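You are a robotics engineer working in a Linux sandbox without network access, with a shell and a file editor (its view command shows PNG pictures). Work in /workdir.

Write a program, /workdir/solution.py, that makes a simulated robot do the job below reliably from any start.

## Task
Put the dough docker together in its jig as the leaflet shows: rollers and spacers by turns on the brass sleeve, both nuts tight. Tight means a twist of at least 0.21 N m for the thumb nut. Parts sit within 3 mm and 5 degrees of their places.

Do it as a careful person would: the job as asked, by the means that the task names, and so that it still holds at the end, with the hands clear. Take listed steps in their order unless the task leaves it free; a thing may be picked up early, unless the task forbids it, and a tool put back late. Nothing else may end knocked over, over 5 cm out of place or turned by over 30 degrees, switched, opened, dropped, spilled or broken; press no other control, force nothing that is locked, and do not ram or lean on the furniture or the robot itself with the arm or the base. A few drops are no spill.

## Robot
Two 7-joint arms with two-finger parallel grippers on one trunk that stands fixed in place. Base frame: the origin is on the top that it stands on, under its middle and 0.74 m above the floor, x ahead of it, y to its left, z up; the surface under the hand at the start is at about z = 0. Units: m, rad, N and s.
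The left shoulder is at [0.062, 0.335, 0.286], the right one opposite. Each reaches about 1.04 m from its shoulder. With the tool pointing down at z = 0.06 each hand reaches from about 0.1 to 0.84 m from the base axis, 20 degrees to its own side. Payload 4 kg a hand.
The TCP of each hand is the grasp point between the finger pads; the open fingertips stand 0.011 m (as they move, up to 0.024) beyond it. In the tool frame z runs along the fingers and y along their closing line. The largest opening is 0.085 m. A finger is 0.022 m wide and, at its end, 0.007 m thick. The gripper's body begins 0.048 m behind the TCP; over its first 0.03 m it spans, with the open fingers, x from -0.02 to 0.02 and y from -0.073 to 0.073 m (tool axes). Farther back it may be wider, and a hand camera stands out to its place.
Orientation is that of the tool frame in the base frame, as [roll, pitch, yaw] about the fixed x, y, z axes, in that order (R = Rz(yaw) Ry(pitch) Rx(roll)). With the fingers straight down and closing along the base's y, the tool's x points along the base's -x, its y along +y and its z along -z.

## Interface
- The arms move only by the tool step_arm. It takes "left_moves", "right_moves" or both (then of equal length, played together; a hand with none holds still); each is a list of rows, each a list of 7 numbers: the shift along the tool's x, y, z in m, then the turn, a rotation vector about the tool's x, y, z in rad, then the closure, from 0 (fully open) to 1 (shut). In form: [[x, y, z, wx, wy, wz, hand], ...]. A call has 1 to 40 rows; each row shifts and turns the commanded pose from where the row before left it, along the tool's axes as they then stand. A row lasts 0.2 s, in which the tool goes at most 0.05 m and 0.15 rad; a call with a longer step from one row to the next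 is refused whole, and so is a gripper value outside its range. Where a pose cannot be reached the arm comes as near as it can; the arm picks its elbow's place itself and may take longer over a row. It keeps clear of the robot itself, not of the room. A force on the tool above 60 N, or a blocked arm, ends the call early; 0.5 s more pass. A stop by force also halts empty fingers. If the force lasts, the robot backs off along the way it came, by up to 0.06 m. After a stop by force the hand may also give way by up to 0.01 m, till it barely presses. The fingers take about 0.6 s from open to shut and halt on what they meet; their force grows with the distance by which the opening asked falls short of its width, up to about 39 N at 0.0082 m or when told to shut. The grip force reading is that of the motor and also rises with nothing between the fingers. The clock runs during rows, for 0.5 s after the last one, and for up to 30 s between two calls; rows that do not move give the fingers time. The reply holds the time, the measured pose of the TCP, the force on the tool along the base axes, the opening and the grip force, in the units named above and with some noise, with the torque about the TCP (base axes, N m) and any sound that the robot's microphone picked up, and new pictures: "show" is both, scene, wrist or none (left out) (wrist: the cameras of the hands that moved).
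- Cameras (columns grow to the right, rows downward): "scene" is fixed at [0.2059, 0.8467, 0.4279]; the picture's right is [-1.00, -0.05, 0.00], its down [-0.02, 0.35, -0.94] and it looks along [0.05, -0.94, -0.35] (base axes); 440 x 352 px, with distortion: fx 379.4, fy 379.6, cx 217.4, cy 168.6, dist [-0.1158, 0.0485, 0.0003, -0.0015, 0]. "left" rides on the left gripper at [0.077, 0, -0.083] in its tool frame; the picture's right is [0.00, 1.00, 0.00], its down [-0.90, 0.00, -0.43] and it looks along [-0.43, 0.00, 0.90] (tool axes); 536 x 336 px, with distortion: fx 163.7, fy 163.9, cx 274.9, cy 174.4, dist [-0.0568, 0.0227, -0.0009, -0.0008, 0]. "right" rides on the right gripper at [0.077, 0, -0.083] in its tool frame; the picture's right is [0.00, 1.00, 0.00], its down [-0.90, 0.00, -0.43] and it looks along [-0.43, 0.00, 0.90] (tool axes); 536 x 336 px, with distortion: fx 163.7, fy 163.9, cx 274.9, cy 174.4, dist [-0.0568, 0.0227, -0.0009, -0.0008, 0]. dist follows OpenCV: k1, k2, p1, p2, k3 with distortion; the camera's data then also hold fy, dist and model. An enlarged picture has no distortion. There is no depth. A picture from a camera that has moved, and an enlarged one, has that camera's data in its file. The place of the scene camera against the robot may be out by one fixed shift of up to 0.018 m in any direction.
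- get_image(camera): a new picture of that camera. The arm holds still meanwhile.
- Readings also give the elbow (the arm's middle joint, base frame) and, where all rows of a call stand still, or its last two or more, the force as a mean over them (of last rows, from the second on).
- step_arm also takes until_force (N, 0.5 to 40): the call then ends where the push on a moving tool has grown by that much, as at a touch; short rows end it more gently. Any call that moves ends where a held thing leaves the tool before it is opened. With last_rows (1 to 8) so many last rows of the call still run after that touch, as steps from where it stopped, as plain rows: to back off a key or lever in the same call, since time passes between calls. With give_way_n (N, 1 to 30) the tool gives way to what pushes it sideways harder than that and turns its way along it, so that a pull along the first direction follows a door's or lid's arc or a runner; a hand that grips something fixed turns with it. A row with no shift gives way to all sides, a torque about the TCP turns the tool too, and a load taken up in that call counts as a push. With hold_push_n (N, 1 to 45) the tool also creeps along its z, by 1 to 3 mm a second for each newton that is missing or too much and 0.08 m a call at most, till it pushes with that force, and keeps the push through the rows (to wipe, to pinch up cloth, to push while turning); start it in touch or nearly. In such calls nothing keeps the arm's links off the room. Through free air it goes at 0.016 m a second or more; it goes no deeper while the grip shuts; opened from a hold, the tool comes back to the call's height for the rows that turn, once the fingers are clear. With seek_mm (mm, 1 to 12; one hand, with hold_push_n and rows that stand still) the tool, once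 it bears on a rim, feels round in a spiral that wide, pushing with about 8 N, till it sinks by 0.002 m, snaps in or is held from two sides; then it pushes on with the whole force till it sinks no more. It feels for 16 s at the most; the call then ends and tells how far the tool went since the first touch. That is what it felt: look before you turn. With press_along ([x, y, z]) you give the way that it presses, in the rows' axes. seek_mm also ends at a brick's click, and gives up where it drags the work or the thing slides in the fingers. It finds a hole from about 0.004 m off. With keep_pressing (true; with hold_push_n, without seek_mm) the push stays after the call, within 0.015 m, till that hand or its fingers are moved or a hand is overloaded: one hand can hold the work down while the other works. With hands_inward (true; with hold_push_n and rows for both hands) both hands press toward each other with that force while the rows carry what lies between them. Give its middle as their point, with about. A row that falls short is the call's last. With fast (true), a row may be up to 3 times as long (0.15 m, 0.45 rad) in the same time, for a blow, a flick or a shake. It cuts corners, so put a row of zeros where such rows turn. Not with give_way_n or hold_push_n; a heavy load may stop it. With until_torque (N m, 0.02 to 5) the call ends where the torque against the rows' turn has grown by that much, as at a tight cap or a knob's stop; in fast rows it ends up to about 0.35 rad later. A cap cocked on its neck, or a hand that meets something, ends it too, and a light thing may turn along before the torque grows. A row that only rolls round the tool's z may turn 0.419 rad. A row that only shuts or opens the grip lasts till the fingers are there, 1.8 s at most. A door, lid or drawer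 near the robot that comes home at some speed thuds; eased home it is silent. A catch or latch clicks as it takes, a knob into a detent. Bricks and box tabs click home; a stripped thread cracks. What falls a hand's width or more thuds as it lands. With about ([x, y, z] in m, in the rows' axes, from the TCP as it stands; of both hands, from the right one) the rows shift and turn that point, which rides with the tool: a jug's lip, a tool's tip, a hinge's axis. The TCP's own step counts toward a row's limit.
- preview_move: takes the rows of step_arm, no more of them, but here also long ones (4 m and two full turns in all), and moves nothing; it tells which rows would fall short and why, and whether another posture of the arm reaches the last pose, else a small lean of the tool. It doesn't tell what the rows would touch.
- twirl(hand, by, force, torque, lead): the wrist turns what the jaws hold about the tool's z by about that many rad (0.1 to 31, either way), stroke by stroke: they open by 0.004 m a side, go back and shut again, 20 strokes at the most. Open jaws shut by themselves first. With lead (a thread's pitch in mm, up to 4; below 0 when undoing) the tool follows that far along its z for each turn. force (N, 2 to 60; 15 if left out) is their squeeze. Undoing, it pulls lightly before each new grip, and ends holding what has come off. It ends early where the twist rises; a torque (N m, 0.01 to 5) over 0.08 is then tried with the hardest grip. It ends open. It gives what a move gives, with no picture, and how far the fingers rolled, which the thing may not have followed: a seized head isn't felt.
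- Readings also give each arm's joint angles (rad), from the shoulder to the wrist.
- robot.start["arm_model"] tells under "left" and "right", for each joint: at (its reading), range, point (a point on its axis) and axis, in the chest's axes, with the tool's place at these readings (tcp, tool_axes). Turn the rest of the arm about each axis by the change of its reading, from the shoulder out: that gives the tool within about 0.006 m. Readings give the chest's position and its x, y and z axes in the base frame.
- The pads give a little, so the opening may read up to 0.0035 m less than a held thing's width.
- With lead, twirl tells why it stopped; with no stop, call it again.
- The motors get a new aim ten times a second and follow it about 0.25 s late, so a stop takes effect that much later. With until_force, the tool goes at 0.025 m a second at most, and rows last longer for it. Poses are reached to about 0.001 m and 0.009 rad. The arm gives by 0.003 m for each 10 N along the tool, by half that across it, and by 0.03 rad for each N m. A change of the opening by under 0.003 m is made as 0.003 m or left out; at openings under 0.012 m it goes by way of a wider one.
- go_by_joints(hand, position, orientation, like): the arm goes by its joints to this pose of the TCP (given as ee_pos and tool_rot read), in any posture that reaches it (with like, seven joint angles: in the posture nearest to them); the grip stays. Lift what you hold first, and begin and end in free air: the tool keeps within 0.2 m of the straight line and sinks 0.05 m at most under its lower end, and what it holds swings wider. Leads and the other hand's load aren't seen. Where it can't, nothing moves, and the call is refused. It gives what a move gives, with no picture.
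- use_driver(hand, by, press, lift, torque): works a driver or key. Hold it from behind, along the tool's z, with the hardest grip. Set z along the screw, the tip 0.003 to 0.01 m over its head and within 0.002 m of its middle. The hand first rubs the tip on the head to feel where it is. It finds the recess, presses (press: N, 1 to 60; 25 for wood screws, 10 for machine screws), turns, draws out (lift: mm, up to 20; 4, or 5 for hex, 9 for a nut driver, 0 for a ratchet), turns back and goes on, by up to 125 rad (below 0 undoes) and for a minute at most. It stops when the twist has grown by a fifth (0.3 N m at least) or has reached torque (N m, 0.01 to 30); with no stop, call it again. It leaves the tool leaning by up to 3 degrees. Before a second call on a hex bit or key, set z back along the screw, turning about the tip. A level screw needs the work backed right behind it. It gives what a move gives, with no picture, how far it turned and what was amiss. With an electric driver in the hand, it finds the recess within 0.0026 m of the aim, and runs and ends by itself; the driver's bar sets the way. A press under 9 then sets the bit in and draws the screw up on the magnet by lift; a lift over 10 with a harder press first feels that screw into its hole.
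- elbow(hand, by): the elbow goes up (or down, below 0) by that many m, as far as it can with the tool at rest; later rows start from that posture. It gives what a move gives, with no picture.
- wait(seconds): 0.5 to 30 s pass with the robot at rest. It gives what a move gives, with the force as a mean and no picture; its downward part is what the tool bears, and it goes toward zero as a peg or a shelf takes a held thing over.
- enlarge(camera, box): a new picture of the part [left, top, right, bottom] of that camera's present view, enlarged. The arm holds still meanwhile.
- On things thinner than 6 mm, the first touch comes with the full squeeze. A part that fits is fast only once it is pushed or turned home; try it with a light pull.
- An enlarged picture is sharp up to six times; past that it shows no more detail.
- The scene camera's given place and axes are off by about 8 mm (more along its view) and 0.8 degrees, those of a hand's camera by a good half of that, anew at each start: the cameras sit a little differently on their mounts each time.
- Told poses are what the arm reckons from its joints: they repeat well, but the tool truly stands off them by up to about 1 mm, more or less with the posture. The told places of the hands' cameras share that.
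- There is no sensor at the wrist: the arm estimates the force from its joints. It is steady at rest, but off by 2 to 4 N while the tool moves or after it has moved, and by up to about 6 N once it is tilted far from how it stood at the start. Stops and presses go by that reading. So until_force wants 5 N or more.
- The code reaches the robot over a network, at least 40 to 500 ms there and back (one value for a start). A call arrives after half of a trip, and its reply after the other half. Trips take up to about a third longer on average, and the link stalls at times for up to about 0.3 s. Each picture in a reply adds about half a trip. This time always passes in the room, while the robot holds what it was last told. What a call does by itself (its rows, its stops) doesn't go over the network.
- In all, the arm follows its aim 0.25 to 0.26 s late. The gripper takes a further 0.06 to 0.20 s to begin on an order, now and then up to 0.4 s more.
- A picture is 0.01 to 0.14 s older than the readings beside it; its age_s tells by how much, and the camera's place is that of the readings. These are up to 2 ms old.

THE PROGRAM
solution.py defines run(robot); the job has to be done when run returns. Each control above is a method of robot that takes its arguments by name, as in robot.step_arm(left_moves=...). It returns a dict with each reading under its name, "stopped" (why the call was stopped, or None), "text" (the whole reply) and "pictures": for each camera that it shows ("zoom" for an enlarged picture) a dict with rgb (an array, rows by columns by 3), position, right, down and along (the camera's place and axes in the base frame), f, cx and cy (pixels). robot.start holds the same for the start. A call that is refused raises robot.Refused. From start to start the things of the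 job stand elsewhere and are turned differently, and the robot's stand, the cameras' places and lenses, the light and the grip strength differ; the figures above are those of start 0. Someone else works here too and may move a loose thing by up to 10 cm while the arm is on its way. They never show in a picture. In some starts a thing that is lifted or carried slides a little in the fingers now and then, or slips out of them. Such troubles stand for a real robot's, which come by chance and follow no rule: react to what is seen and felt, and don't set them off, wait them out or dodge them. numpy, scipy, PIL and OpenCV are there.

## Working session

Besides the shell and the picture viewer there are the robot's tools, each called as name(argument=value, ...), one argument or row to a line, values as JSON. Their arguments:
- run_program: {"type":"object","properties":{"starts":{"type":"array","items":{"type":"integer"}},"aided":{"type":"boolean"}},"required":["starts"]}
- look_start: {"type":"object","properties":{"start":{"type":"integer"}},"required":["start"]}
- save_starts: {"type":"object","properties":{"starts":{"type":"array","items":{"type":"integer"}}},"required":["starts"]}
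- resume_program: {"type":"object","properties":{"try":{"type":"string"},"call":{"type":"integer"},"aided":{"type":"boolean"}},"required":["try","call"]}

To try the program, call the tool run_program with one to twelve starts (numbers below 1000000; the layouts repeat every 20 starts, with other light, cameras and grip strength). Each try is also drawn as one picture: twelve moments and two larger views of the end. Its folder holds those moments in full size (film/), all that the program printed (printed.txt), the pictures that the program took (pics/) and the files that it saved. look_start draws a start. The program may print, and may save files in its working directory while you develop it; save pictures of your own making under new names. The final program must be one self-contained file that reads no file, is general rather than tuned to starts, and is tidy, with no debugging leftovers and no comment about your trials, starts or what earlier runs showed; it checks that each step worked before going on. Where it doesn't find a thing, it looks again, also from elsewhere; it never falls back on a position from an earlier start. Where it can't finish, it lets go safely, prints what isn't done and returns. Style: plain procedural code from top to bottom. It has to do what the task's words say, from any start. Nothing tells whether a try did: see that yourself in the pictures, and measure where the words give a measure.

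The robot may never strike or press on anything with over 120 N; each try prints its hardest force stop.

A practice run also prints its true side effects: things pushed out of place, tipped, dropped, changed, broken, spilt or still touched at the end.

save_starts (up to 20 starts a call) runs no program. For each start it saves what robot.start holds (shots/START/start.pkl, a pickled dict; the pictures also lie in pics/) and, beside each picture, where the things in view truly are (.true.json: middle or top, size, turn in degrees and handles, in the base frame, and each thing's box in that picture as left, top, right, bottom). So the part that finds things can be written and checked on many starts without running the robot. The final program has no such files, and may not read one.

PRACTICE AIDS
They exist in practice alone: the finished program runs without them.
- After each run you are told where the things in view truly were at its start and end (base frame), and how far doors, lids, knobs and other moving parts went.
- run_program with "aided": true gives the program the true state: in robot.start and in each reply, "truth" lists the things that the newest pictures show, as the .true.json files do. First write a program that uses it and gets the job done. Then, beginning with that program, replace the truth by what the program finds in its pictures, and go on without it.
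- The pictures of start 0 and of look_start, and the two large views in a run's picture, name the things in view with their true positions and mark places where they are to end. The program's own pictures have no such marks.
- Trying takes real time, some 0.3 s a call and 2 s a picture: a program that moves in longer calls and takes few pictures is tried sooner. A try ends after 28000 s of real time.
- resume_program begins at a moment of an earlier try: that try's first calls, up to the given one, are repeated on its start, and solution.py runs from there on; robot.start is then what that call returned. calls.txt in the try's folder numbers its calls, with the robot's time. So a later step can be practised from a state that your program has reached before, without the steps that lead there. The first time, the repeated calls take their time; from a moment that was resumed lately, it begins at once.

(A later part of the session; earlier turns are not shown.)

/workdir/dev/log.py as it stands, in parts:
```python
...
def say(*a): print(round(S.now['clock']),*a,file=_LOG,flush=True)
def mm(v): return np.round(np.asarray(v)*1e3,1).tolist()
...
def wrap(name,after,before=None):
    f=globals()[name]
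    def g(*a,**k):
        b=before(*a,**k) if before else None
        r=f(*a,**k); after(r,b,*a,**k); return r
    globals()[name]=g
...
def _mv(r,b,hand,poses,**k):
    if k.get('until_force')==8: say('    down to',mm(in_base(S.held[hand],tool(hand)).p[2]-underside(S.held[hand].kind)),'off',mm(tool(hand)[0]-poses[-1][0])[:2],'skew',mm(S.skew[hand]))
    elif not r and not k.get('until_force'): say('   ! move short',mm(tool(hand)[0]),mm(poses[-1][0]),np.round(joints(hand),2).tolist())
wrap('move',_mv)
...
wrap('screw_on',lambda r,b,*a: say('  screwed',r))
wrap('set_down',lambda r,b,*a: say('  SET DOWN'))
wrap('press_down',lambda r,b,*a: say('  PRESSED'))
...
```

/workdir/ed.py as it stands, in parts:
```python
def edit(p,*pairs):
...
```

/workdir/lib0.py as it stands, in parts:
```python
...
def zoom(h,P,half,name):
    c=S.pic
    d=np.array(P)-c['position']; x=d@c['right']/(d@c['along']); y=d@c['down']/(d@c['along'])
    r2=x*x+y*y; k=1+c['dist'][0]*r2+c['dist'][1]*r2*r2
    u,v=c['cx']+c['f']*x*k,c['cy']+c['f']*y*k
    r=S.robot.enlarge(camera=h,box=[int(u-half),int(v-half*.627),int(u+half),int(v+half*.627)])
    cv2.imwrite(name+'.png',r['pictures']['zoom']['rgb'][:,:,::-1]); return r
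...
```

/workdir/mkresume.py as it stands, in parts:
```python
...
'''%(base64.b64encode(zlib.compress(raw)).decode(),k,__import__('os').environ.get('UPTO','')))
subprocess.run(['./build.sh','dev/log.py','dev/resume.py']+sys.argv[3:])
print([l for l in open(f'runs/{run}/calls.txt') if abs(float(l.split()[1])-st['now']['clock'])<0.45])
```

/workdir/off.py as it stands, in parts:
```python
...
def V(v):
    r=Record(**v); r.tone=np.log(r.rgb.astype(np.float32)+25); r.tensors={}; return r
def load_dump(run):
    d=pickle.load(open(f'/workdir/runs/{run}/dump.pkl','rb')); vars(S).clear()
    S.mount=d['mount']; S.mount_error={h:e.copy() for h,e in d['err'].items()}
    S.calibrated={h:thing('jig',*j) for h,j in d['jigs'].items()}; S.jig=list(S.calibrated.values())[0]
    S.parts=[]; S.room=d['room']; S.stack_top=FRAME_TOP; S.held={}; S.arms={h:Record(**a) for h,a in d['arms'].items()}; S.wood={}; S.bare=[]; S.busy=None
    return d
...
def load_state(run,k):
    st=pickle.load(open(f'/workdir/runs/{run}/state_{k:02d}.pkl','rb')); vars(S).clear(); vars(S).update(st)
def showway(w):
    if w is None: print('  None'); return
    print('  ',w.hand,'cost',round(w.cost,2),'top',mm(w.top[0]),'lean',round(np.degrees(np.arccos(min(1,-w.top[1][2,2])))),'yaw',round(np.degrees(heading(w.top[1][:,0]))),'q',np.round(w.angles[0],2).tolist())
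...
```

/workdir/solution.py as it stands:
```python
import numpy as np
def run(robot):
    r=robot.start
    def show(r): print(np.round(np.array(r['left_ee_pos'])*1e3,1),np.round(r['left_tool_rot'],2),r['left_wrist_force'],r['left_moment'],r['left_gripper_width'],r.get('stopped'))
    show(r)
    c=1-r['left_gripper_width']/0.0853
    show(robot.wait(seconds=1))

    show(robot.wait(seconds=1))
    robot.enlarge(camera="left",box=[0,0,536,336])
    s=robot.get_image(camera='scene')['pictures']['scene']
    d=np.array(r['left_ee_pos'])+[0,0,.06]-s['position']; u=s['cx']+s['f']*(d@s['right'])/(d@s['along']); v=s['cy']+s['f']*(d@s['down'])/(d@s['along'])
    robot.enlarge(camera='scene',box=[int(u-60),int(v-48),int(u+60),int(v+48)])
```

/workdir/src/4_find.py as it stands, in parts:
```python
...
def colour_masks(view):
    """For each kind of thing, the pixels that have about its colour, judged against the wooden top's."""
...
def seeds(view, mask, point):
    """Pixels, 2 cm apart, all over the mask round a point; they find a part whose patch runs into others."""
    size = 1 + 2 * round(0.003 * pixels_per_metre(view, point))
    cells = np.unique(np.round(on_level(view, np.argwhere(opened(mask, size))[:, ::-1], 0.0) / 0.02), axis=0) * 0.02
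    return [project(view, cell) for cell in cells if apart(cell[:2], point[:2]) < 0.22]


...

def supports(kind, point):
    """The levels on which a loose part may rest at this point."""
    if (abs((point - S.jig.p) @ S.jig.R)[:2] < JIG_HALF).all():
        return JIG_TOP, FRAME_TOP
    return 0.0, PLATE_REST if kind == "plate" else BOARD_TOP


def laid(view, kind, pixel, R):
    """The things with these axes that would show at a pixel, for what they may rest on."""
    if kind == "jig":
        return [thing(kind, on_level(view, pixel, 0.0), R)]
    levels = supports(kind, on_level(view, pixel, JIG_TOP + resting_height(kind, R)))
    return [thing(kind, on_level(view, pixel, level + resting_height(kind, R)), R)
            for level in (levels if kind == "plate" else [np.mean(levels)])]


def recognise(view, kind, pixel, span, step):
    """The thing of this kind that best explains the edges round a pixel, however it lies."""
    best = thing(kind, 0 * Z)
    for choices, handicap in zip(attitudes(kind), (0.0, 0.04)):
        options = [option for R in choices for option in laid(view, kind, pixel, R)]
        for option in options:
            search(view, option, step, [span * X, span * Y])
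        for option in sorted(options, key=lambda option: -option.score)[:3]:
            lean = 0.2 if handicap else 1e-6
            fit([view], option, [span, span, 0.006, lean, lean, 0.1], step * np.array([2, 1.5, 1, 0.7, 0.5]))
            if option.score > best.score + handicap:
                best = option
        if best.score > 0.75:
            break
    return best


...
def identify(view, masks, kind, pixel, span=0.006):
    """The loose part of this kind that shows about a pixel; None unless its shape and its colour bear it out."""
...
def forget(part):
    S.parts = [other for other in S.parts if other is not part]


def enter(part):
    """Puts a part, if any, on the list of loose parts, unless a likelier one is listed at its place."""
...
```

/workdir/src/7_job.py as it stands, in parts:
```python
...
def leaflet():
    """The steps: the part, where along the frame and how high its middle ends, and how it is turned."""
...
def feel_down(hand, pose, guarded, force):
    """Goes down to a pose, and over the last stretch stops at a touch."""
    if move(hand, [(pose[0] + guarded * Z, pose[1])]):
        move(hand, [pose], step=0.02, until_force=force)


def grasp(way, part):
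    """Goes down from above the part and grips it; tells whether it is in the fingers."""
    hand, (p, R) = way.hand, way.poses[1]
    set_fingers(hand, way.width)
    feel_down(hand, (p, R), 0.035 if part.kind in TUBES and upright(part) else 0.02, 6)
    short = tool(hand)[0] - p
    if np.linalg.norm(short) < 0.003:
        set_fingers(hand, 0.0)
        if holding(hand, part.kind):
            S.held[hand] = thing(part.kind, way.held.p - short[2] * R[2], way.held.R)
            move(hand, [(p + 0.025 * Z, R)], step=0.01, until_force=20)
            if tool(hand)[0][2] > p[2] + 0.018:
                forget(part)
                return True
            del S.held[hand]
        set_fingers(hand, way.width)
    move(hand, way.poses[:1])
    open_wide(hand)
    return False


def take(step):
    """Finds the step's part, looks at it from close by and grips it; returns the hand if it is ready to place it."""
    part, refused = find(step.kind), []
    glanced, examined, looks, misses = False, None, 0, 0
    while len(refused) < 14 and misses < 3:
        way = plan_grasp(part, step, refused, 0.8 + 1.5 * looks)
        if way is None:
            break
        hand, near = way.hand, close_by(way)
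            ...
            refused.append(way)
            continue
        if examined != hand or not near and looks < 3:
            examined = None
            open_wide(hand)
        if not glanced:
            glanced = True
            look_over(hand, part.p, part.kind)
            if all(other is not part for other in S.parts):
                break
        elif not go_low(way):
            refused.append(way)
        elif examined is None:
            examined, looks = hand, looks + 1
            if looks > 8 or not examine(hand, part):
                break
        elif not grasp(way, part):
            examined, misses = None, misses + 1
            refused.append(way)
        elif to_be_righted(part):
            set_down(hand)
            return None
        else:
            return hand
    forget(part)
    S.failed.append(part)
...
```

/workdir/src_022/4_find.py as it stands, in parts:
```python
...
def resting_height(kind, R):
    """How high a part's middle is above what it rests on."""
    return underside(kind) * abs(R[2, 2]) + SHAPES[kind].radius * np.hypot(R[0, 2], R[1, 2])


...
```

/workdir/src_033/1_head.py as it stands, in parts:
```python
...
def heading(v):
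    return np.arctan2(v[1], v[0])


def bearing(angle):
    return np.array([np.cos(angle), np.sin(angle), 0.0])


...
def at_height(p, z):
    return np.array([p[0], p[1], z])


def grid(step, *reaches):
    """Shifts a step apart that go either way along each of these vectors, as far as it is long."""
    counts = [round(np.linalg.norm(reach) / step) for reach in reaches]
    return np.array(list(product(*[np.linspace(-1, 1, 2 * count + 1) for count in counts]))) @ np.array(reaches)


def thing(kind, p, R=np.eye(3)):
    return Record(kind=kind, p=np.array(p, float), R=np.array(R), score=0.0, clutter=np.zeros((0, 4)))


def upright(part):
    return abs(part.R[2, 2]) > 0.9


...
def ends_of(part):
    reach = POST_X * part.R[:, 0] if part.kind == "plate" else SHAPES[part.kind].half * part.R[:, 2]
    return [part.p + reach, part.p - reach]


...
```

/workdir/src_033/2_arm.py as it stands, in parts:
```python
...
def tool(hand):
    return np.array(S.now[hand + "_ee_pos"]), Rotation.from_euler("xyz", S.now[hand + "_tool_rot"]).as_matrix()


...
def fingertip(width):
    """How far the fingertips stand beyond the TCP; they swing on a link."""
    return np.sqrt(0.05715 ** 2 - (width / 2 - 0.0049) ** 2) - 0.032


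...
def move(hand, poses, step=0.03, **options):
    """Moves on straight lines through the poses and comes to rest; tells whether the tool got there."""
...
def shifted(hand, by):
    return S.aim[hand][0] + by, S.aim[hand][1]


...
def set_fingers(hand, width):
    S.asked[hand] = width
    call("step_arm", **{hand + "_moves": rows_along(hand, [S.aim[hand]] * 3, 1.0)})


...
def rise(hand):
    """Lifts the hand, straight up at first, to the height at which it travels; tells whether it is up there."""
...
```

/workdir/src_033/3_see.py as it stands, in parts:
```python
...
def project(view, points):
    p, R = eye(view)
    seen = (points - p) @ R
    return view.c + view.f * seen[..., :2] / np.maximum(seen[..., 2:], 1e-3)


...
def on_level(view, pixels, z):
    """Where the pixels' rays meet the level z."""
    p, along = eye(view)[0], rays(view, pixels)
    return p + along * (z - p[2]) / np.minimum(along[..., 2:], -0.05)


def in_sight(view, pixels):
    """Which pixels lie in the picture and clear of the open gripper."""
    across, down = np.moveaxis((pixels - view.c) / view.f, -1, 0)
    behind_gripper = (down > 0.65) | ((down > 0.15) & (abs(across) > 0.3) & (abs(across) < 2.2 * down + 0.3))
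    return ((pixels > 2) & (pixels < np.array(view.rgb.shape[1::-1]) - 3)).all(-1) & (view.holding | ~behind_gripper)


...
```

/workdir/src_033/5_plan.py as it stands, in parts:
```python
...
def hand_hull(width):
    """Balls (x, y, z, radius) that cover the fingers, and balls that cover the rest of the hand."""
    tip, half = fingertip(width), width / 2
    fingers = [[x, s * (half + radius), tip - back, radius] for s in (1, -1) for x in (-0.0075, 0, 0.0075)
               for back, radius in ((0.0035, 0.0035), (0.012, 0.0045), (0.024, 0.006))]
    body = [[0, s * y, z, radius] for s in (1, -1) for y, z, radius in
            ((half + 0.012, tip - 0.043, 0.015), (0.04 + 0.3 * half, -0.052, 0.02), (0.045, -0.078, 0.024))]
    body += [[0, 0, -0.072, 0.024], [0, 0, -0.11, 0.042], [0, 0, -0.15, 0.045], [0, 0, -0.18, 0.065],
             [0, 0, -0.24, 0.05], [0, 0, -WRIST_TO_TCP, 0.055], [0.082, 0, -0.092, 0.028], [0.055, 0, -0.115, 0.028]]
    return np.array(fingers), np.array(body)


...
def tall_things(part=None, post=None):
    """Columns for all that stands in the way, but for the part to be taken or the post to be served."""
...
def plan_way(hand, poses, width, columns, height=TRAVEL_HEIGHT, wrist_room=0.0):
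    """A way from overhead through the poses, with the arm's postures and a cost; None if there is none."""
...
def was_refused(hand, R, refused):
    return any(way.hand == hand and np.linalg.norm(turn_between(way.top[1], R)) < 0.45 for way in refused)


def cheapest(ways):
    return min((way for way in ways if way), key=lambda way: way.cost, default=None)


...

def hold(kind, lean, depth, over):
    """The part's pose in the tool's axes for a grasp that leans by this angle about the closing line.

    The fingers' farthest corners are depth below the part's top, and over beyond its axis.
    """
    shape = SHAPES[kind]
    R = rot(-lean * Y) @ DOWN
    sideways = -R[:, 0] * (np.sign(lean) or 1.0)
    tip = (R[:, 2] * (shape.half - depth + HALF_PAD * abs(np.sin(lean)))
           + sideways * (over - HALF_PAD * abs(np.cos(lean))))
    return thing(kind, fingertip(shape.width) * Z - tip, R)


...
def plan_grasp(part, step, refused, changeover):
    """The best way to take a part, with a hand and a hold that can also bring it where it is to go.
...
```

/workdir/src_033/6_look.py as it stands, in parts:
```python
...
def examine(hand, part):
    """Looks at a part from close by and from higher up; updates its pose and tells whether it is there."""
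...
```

resume_program(
  try="034_start155",
  call=217,
)

```text
start 155: the program ran to its end; ended at 338 s after 5 calls; force stops 0; side effects: dk frame is still touched; picture: runs/036_start155/film.png
truly, at the start (base frame, m): brass sleeve middle [0.711, 0.092, 0.054], turned -8.0 degrees; wooden grip middle [0.758, 0.055, 0.054], turned 132.0 degrees; pin roller middle [0.179, -0.097, 0.005], turned 100.0 degrees; pin roller middle [0.325, -0.109, 0.005], turned -57.0 degrees; pin roller middle [0.165, 0.073, 0.005], turned 79.0 degrees; pin roller middle [0.329, 0.005, 0.005], turned -23.0 degrees; pin roller middle [0.275, 0.1, 0.005], turned 66.0 degrees; green spacer middle [0.399, -0.216, 0.005], turned -154.0 degrees; green spacer middle [0.572, -0.234, 0.005], turned -111.0 degrees; green spacer middle [0.458, -0.116, 0.005], turned -5.0 degrees; green spacer middle [0.566, -0.137, 0.005], turned -40.0 degrees; side plate middle [0.744, 0.006, 0.021], turned -8.0 degrees; thumb nut middle [0.657, -0.097, 0.015], turned 116.0 degrees; thumb nut middle [0.793, -0.213, 0.007], turned 9.0 degrees; docker leaflet middle [0.412, 0.265, 0.133], turned 1.0 degrees; docker frame middle [0.51, -0.04, 0.069], turned 0.0 degrees
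truly, at the end (base frame, m): brass sleeve middle [0.455, -0.039, 0.063], turned -43.0 degrees; wooden grip middle [0.758, 0.055, 0.054], turned 132.0 degrees; pin roller middle [0.179, -0.097, 0.005], turned 100.0 degrees; pin roller middle [0.502, -0.049, 0.022], turned -45.0 degrees; pin roller middle [0.165, 0.073, 0.005], turned 79.0 degrees; pin roller middle [0.456, -0.039, 0.022], turned 4.0 degrees; pin roller middle [0.275, 0.1, 0.005], turned 66.0 degrees; green spacer middle [0.399, -0.216, 0.005], turned -154.0 degrees; green spacer middle [0.572, -0.234, 0.005], turned -111.0 degrees; green spacer middle [0.455, -0.039, 0.032], turned 11.0 degrees; green spacer middle [0.566, -0.137, 0.005], turned -40.0 degrees; side plate middle [0.744, 0.006, 0.021], turned -8.0 degrees; thumb nut middle [0.657, -0.098, 0.015], turned 116.0 degrees; thumb nut middle [0.793, -0.213, 0.007], turned 9.0 degrees; docker frame middle [0.51, -0.04, 0.069], turned 0.0 degrees; blue parts board middle [0.744, 0.006, 0.015], turned -8.0 degrees
[502.2 -48.7  42.8] [ 3.14 -0.   -0.52] [-0.9, 0.9, 2.7] [0.02, -0.15, 0.07] 0.0685 stopped in row 2 (left hand): the force on the tool changed by as much as was asked; the commanded pose now lies on the row's line, as far along as the tool got
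[501.9 -48.7  42.8] [ 3.14  0.   -0.52] [-0.9, 0.9, 2.1] [0.01, -0.2, 0.08] 0.0685 None
[501.9 -48.7  42.8] [ 3.14  0.   -0.52] [-0.9, 0.9, 2.2] [0.01, -0.2, 0.08] 0.0685 None
```

```bash
cd /workdir; ls runs/036_start155/pics runs/036_start155/film; python3 - <<'E'
import cv2,glob,numpy as np
f=sorted(glob.glob('/workdir/runs/036_start155/pics/*zoom.png'))
a=cv2.imread(f[-1]); a=cv2.resize(a,(660,528),interpolation=cv2.INTER_CUBIC)
b=cv2.imread('/workdir/start0/pics/000_scene.png'); b=cv2.resize(b,(660,528),interpolation=cv2.INTER_CUBIC)
cv2.imwrite('/workdir/a.png',np.hstack([a,b]))
E
```

```text
runs/036_start155/film:
00_333s.png
01_333s.png
02_333s.png
03_338s.png
04_338s.png
05_338s.png
06_338s.png
07_338s.png
08_338s.png
09_338s.png
10_338s.png
11_338s.png

runs/036_start155/pics:
254_zoom.json
254_zoom.png
255_scene.json
255_scene.png
256_zoom.json
256_zoom.png
```

View /workdir/a.png

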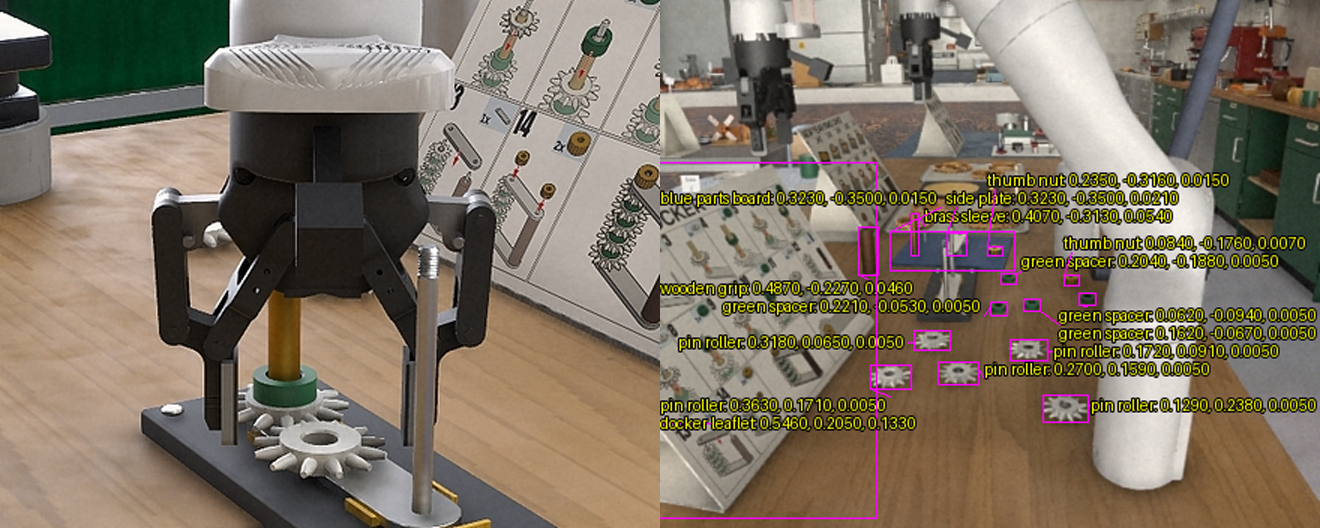

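```bash
cd /workdir && cp -r src src_034 && cat > _e.py <<'E'
from ed import edit
edit('src/5_plan.py',
 ('''    body += [[0, 0, -0.072, 0.024], [0, 0, -0.11, 0.042], [0, 0, -0.15, 0.045], [0, 0, -0.18, 0.065],
             [0, 0, -0.24, 0.05], [0, 0, -WRIST_TO_TCP, 0.055], [0.082, 0, -0.092, 0.028], [0.055, 0, -0.115, 0.028]]''',
  '''    body += [[0, 0, -0.072, 0.024], [0.024, 0, -0.094, 0.02], [-0.024, 0, -0.094, 0.02], [0, 0, -0.11, 0.042],
             [0, 0, -0.15, 0.045], [0, 0, -0.18, 0.065], [0, 0, -0.24, 0.05], [0, 0, -WRIST_TO_TCP, 0.055],
             [0.082, 0, -0.092, 0.028], [0.055, 0, -0.115, 0.028]]'''),
 ('''def hold(kind, lean, depth, over):''','''def plan_sliding(part, refused):
    """The best way for shut fingertips to press on a lying part and slide it to where it has more room."""
    columns, reach = tall_things(part=part), SHAPES[part.kind].width / 2 + 0.012

    def crowding(shift):
        room = min((np.hypot(*(columns[:, :2] - (end + shift)[:2]).T) - columns[:, 3]).min() for end in ends_of(part))
        covered = np.hypot(*(part.clutter[:, :2] - (part.p + shift)[:2]).T) < reach
        return part.clutter[covered, 2].sum() - 200 * min(room - reach, 0.02)

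    shift = min((0.04 * bearing(heading(S.jig.R[:, 0]) + k * np.pi / 4) for k in range(8)), key=crowding)
    top = part.p + (resting_height(part.kind, part.R) + fingertip(0.0)) * Z
    turns = [rot(yaw * Z) @ DOWN for yaw in np.arange(0, 2 * np.pi, np.pi / 8)]
    return cheapest(plan_way(hand, [(top + 2 * HOVER * Z, R), (top, R), (top + shift, R)], 0.0, columns)
                    for hand, R in product(S.calibrated, turns) if not was_refused(hand, R, refused))


def hold(kind, lean, depth, over):'''))
edit('src/7_job.py',
 ('''def take(step):''','''def slide_clear(part):
    """Slides a part that cannot be gripped where it lies a little way, with the fingertips on top of it."""
    way = go(lambda refused: plan_sliding(part, refused))
    if way:
        hand, (p, R) = way.hand, way.poses[1]
        set_fingers(hand, 0.0)
        feel_down(hand, (p - 0.01 * Z, R), 0.03, 5)
        if S.now["stopped"] and abs(tool(hand)[0][2] - p[2]) < 0.009:
            move(hand, [shifted(hand, way.poses[2][0] - p)], step=0.003, hold_push_n=6)
        rise(hand)


def take(step):'''),
 ('''            if all(other is not part for other in S.parts):
                break
''','''            if all(other is not part for other in S.parts):
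                part.score = 0.0
                break
'''),
 ('''            if looks > 8 or not examine(hand, part):
                break
''','''            if looks > 8 or not examine(hand, part):
                part.score = 0.0
                break
'''),
 ('''    forget(part)
    S.failed.append(part)
''','''    if part.score >= SURE and not (part.kind in TUBES and upright(part)):
        slide_clear(part)
    forget(part)
    S.failed.append(part)
'''))
edit('src/4_find.py',
 (('def supports(','def recognise('),'''def supports(kind, point):
    """The levels on which a loose part about this point may rest."""
    off = abs((point - S.jig.p) @ S.jig.R)[:2]
    if "plate" not in S.wanted and point[2] > SLEEVE_TOP and (off < (POST_X, SHAPES["plate"].radius)).all():
        return (PLATE_TOP,)
    if (off < JIG_HALF).all():
        return JIG_TOP, FRAME_TOP
    return 0.0, PLATE_REST if kind == "plate" else BOARD_TOP


def laid(view, kind, pixel, R):
    """The things with these axes that would show at a pixel, for what they may rest on."""
    if kind == "jig":
        return [thing(kind, on_level(view, pixel, 0.0), R)]
    height = resting_height(kind, R)
    high, low = (supports(kind, on_level(view, pixel, level + height)) for level in (PLATE_TOP, JIG_TOP))
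    levels = high if PLATE_TOP in high else low if kind == "plate" else [np.mean(low)]
    return [thing(kind, on_level(view, pixel, level + height), R) for level in levels]


'''))
edit('off.py',("S.wood={}; S.bare=[]; S.busy=None","S.wood={}; S.bare=[]; S.busy=None; S.wanted=set(SHAPES)"))
edit('dev/log.py',("wrap('set_down'","wrap('slide_clear',lambda r,b,part: say('  SLID',part.kind,mm(part.p),'to',mm(tool(S.busy)[0])))\nwrap('set_down'"),
 ("    elif not r and not k.get('until_force')","    elif k.get('hold_push_n'): say('    slide ended',mm(tool(hand)[0]),S.now[hand+'_wrist_force'])\n    elif not r and not k.get('until_force')"))
E
python3 _e.py; cat mkresume.py; cat > _a.py <<'E'
from off import *
d=load_dump('034_start140'); S.wanted={'nut'}; true=np.array([.308,-.11,.123])
for k,t in enumerate(d['tiles'][-22:]):
    v=V(t); S.jig=S.calibrated[v.hand]
    if not in_sight(v,project(v,true)): continue
    m=colour_masks(v); S.parts=[]
    for u in seeds(v,m['nut'],on_level(v,np.array([268.,168]),0)): enter(identify(v,m,'nut',u,0.012))
    print(k,[(mm(p.p),round(p.score,2)) for p in S.parts])
load_state('034_start146',11); S.parts=[]
p=thing('plate',[.424,-.140,.0025],rot(np.pi/2*Z)); a=at_height(p.p,0.004)+grid(.004,.06*X,.06*Y); a=a[a[:,0]<.405]; p.clutter=np.c_[a[:,:2],np.full(len(a),.02),np.full(len(a),.002)]
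w=plan_sliding(p,[]); showway(w); print(mm(w.poses[2][0]-w.poses[1][0]))
load_state('034_start155',9); S.parts=[]
p=thing('roller',[.503,-.049,.022]); print(plan_grasp(p,leaflet()[9],[],0.8)); w=plan_sliding(p,[]); showway(w); print(mm(w.poses[2][0]-w.poses[1][0]))
E
python3 _a.py
```

```text
# python3 mkresume.py RUN STEP [extra dev files] -> builds solution.py that goes on from that step; prints the call number
import sys,pickle,base64,subprocess,zlib
run,k=sys.argv[1],int(sys.argv[2]); raw=open(f'runs/{run}/state_{k:02d}.pkl','rb').read(); st=pickle.loads(raw)
open('dev/resume.py','w').write('''import base64,zlib
_ST=pickle.loads(zlib.decompress(base64.b64decode("%s")))
def begin(robot):
    vars(S).update(_ST); S.robot=robot; S.count-=1
    for l in S.lenses.values(): l['rgb']=np.zeros(l['shape'])
def survey(): pass
_leaflet=leaflet
def leaflet(): return _leaflet()[%d:%s]
'''%(base64.b64encode(zlib.compress(raw)).decode(),k,__import__('os').environ.get('UPTO','')))
subprocess.run(['./build.sh','dev/log.py','dev/resume.py']+sys.argv[3:])
print([l for l in open(f'runs/{run}/calls.txt') if abs(float(l.split()[1])-st['now']['clock'])<0.45])
1 [([235.6, -319.0, 13.7], 0.89)]
2 [([85.5, -176.9, 11.5], 0.81)]
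4 [([307.0, -110.7, 121.5], 0.84)]
9 []
14 []
17 []
18 []
   left cost 1.14 top [424.0, -140.0, 330.0] lean 0 yaw -113 q [0.91, 0.74, 0.0, 0.7, 0.0, 1.71, 1.05]
[28.4, -28.2, 0.0]
namespace(hand='left', top=(array([ 0.503, -0.049,  0.33 ]), array([[-0.96592583, -0.25881905,  0.        ],
       [-0.25881905,  0.96592583,  0.        ],
       [ 0.        ,  0.        , -1.        ]])), poses=[(array([ 0.503     , -0.049     ,  0.09920401]), array([[-0.96592583, -0.25881905,  0.        ],
       [-0.25881905,  0.96592583,  0.        ],
       [ 0.        ,  0.        , -1.        ]])), (array([ 0.503     , -0.049     ,  0.03920401]), array([[-0.96592583, -0.25881905,  0.        ],
       [-0.25881905,  0.96592583,  0.        ],
       [ 0.        ,  0.        , -1.        ]]))], angles=[array([ 7.07677206e-01,  6.96887357e-01,  0.00000000e+00,  7.75397272e-01,
       -1.39104955e-04,  1.66931808e+00,  2.17210401e+00]), array([ 7.07677206e-01,  8.35377587e-01,  0.00000000e+00,  1.26770889e+00,
       -1.60656933e-04,  1.03851572e+00,  2.17219947e+00]), array([ 7.07677206e-01,  9.18694758e-01,  0.00000000e+00,  1.31153483e+00,
       -1.75151694e-04,  9.11372482e-01,  2.17222532e+00])], cost=np.float64(2.822663981587077), width=0.068, held=namespace(kind='roller', p=array([0.        , 0.        , 0.01720401]), R=array([[-0.96592583,  0.25881905,  0.        ],
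       [ 0.25881905,  0.96592583,  0.        ],
       [ 0.        ,  0.        , -1.        ]]), score=0.0, clutter=array([], shape=(0, 4), dtype=float64)))
   left cost 2.07 top [503.0, -49.0, 330.0] lean 0 yaw 180 q [0.71, 0.7, 0.0, 0.78, -0.0, 1.67, 2.43]
[28.2, -28.3, 0.0]
```

```bash
cd /workdir && ls && wc -l src/*.py && cat build.sh
```

```text
_a.py
_e.py
_m.py
_n.py
_o1.txt
_o2.txt
_st0.pkl
_st1.pkl
a.png
brief.sh
build.sh
cal1.npy
col.py
det.py
dev
dims.py
ed.py
geo.py
lay.py
lib0.py
m.png
mkresume.py
mont.py
mouth.py
off.py
pics
reg.py
rimbuild.sh
runs
shots
show.sh
solution.py
src
src_022
src_030
src_031
src_032
src_033
src_034
start0
t1.py
t2.py
v
  149 src/1_head.py
  239 src/2_arm.py
  255 src/3_see.py
  270 src/4_find.py
  230 src/5_plan.py
  247 src/6_look.py
  280 src/7_job.py
 1670 total
#!/bin/bash
cd /workdir; python3 - "$@" <<'P'
import glob,sys
t='\n\n\n'.join(open(f).read().strip('\n') for f in sorted(glob.glob('src/*.py'))+sys.argv[1:])+'\n'
open('solution.py','w').write(t); compile(t,'solution.py','exec'); print(t.count('\n'),'lines')
P
```

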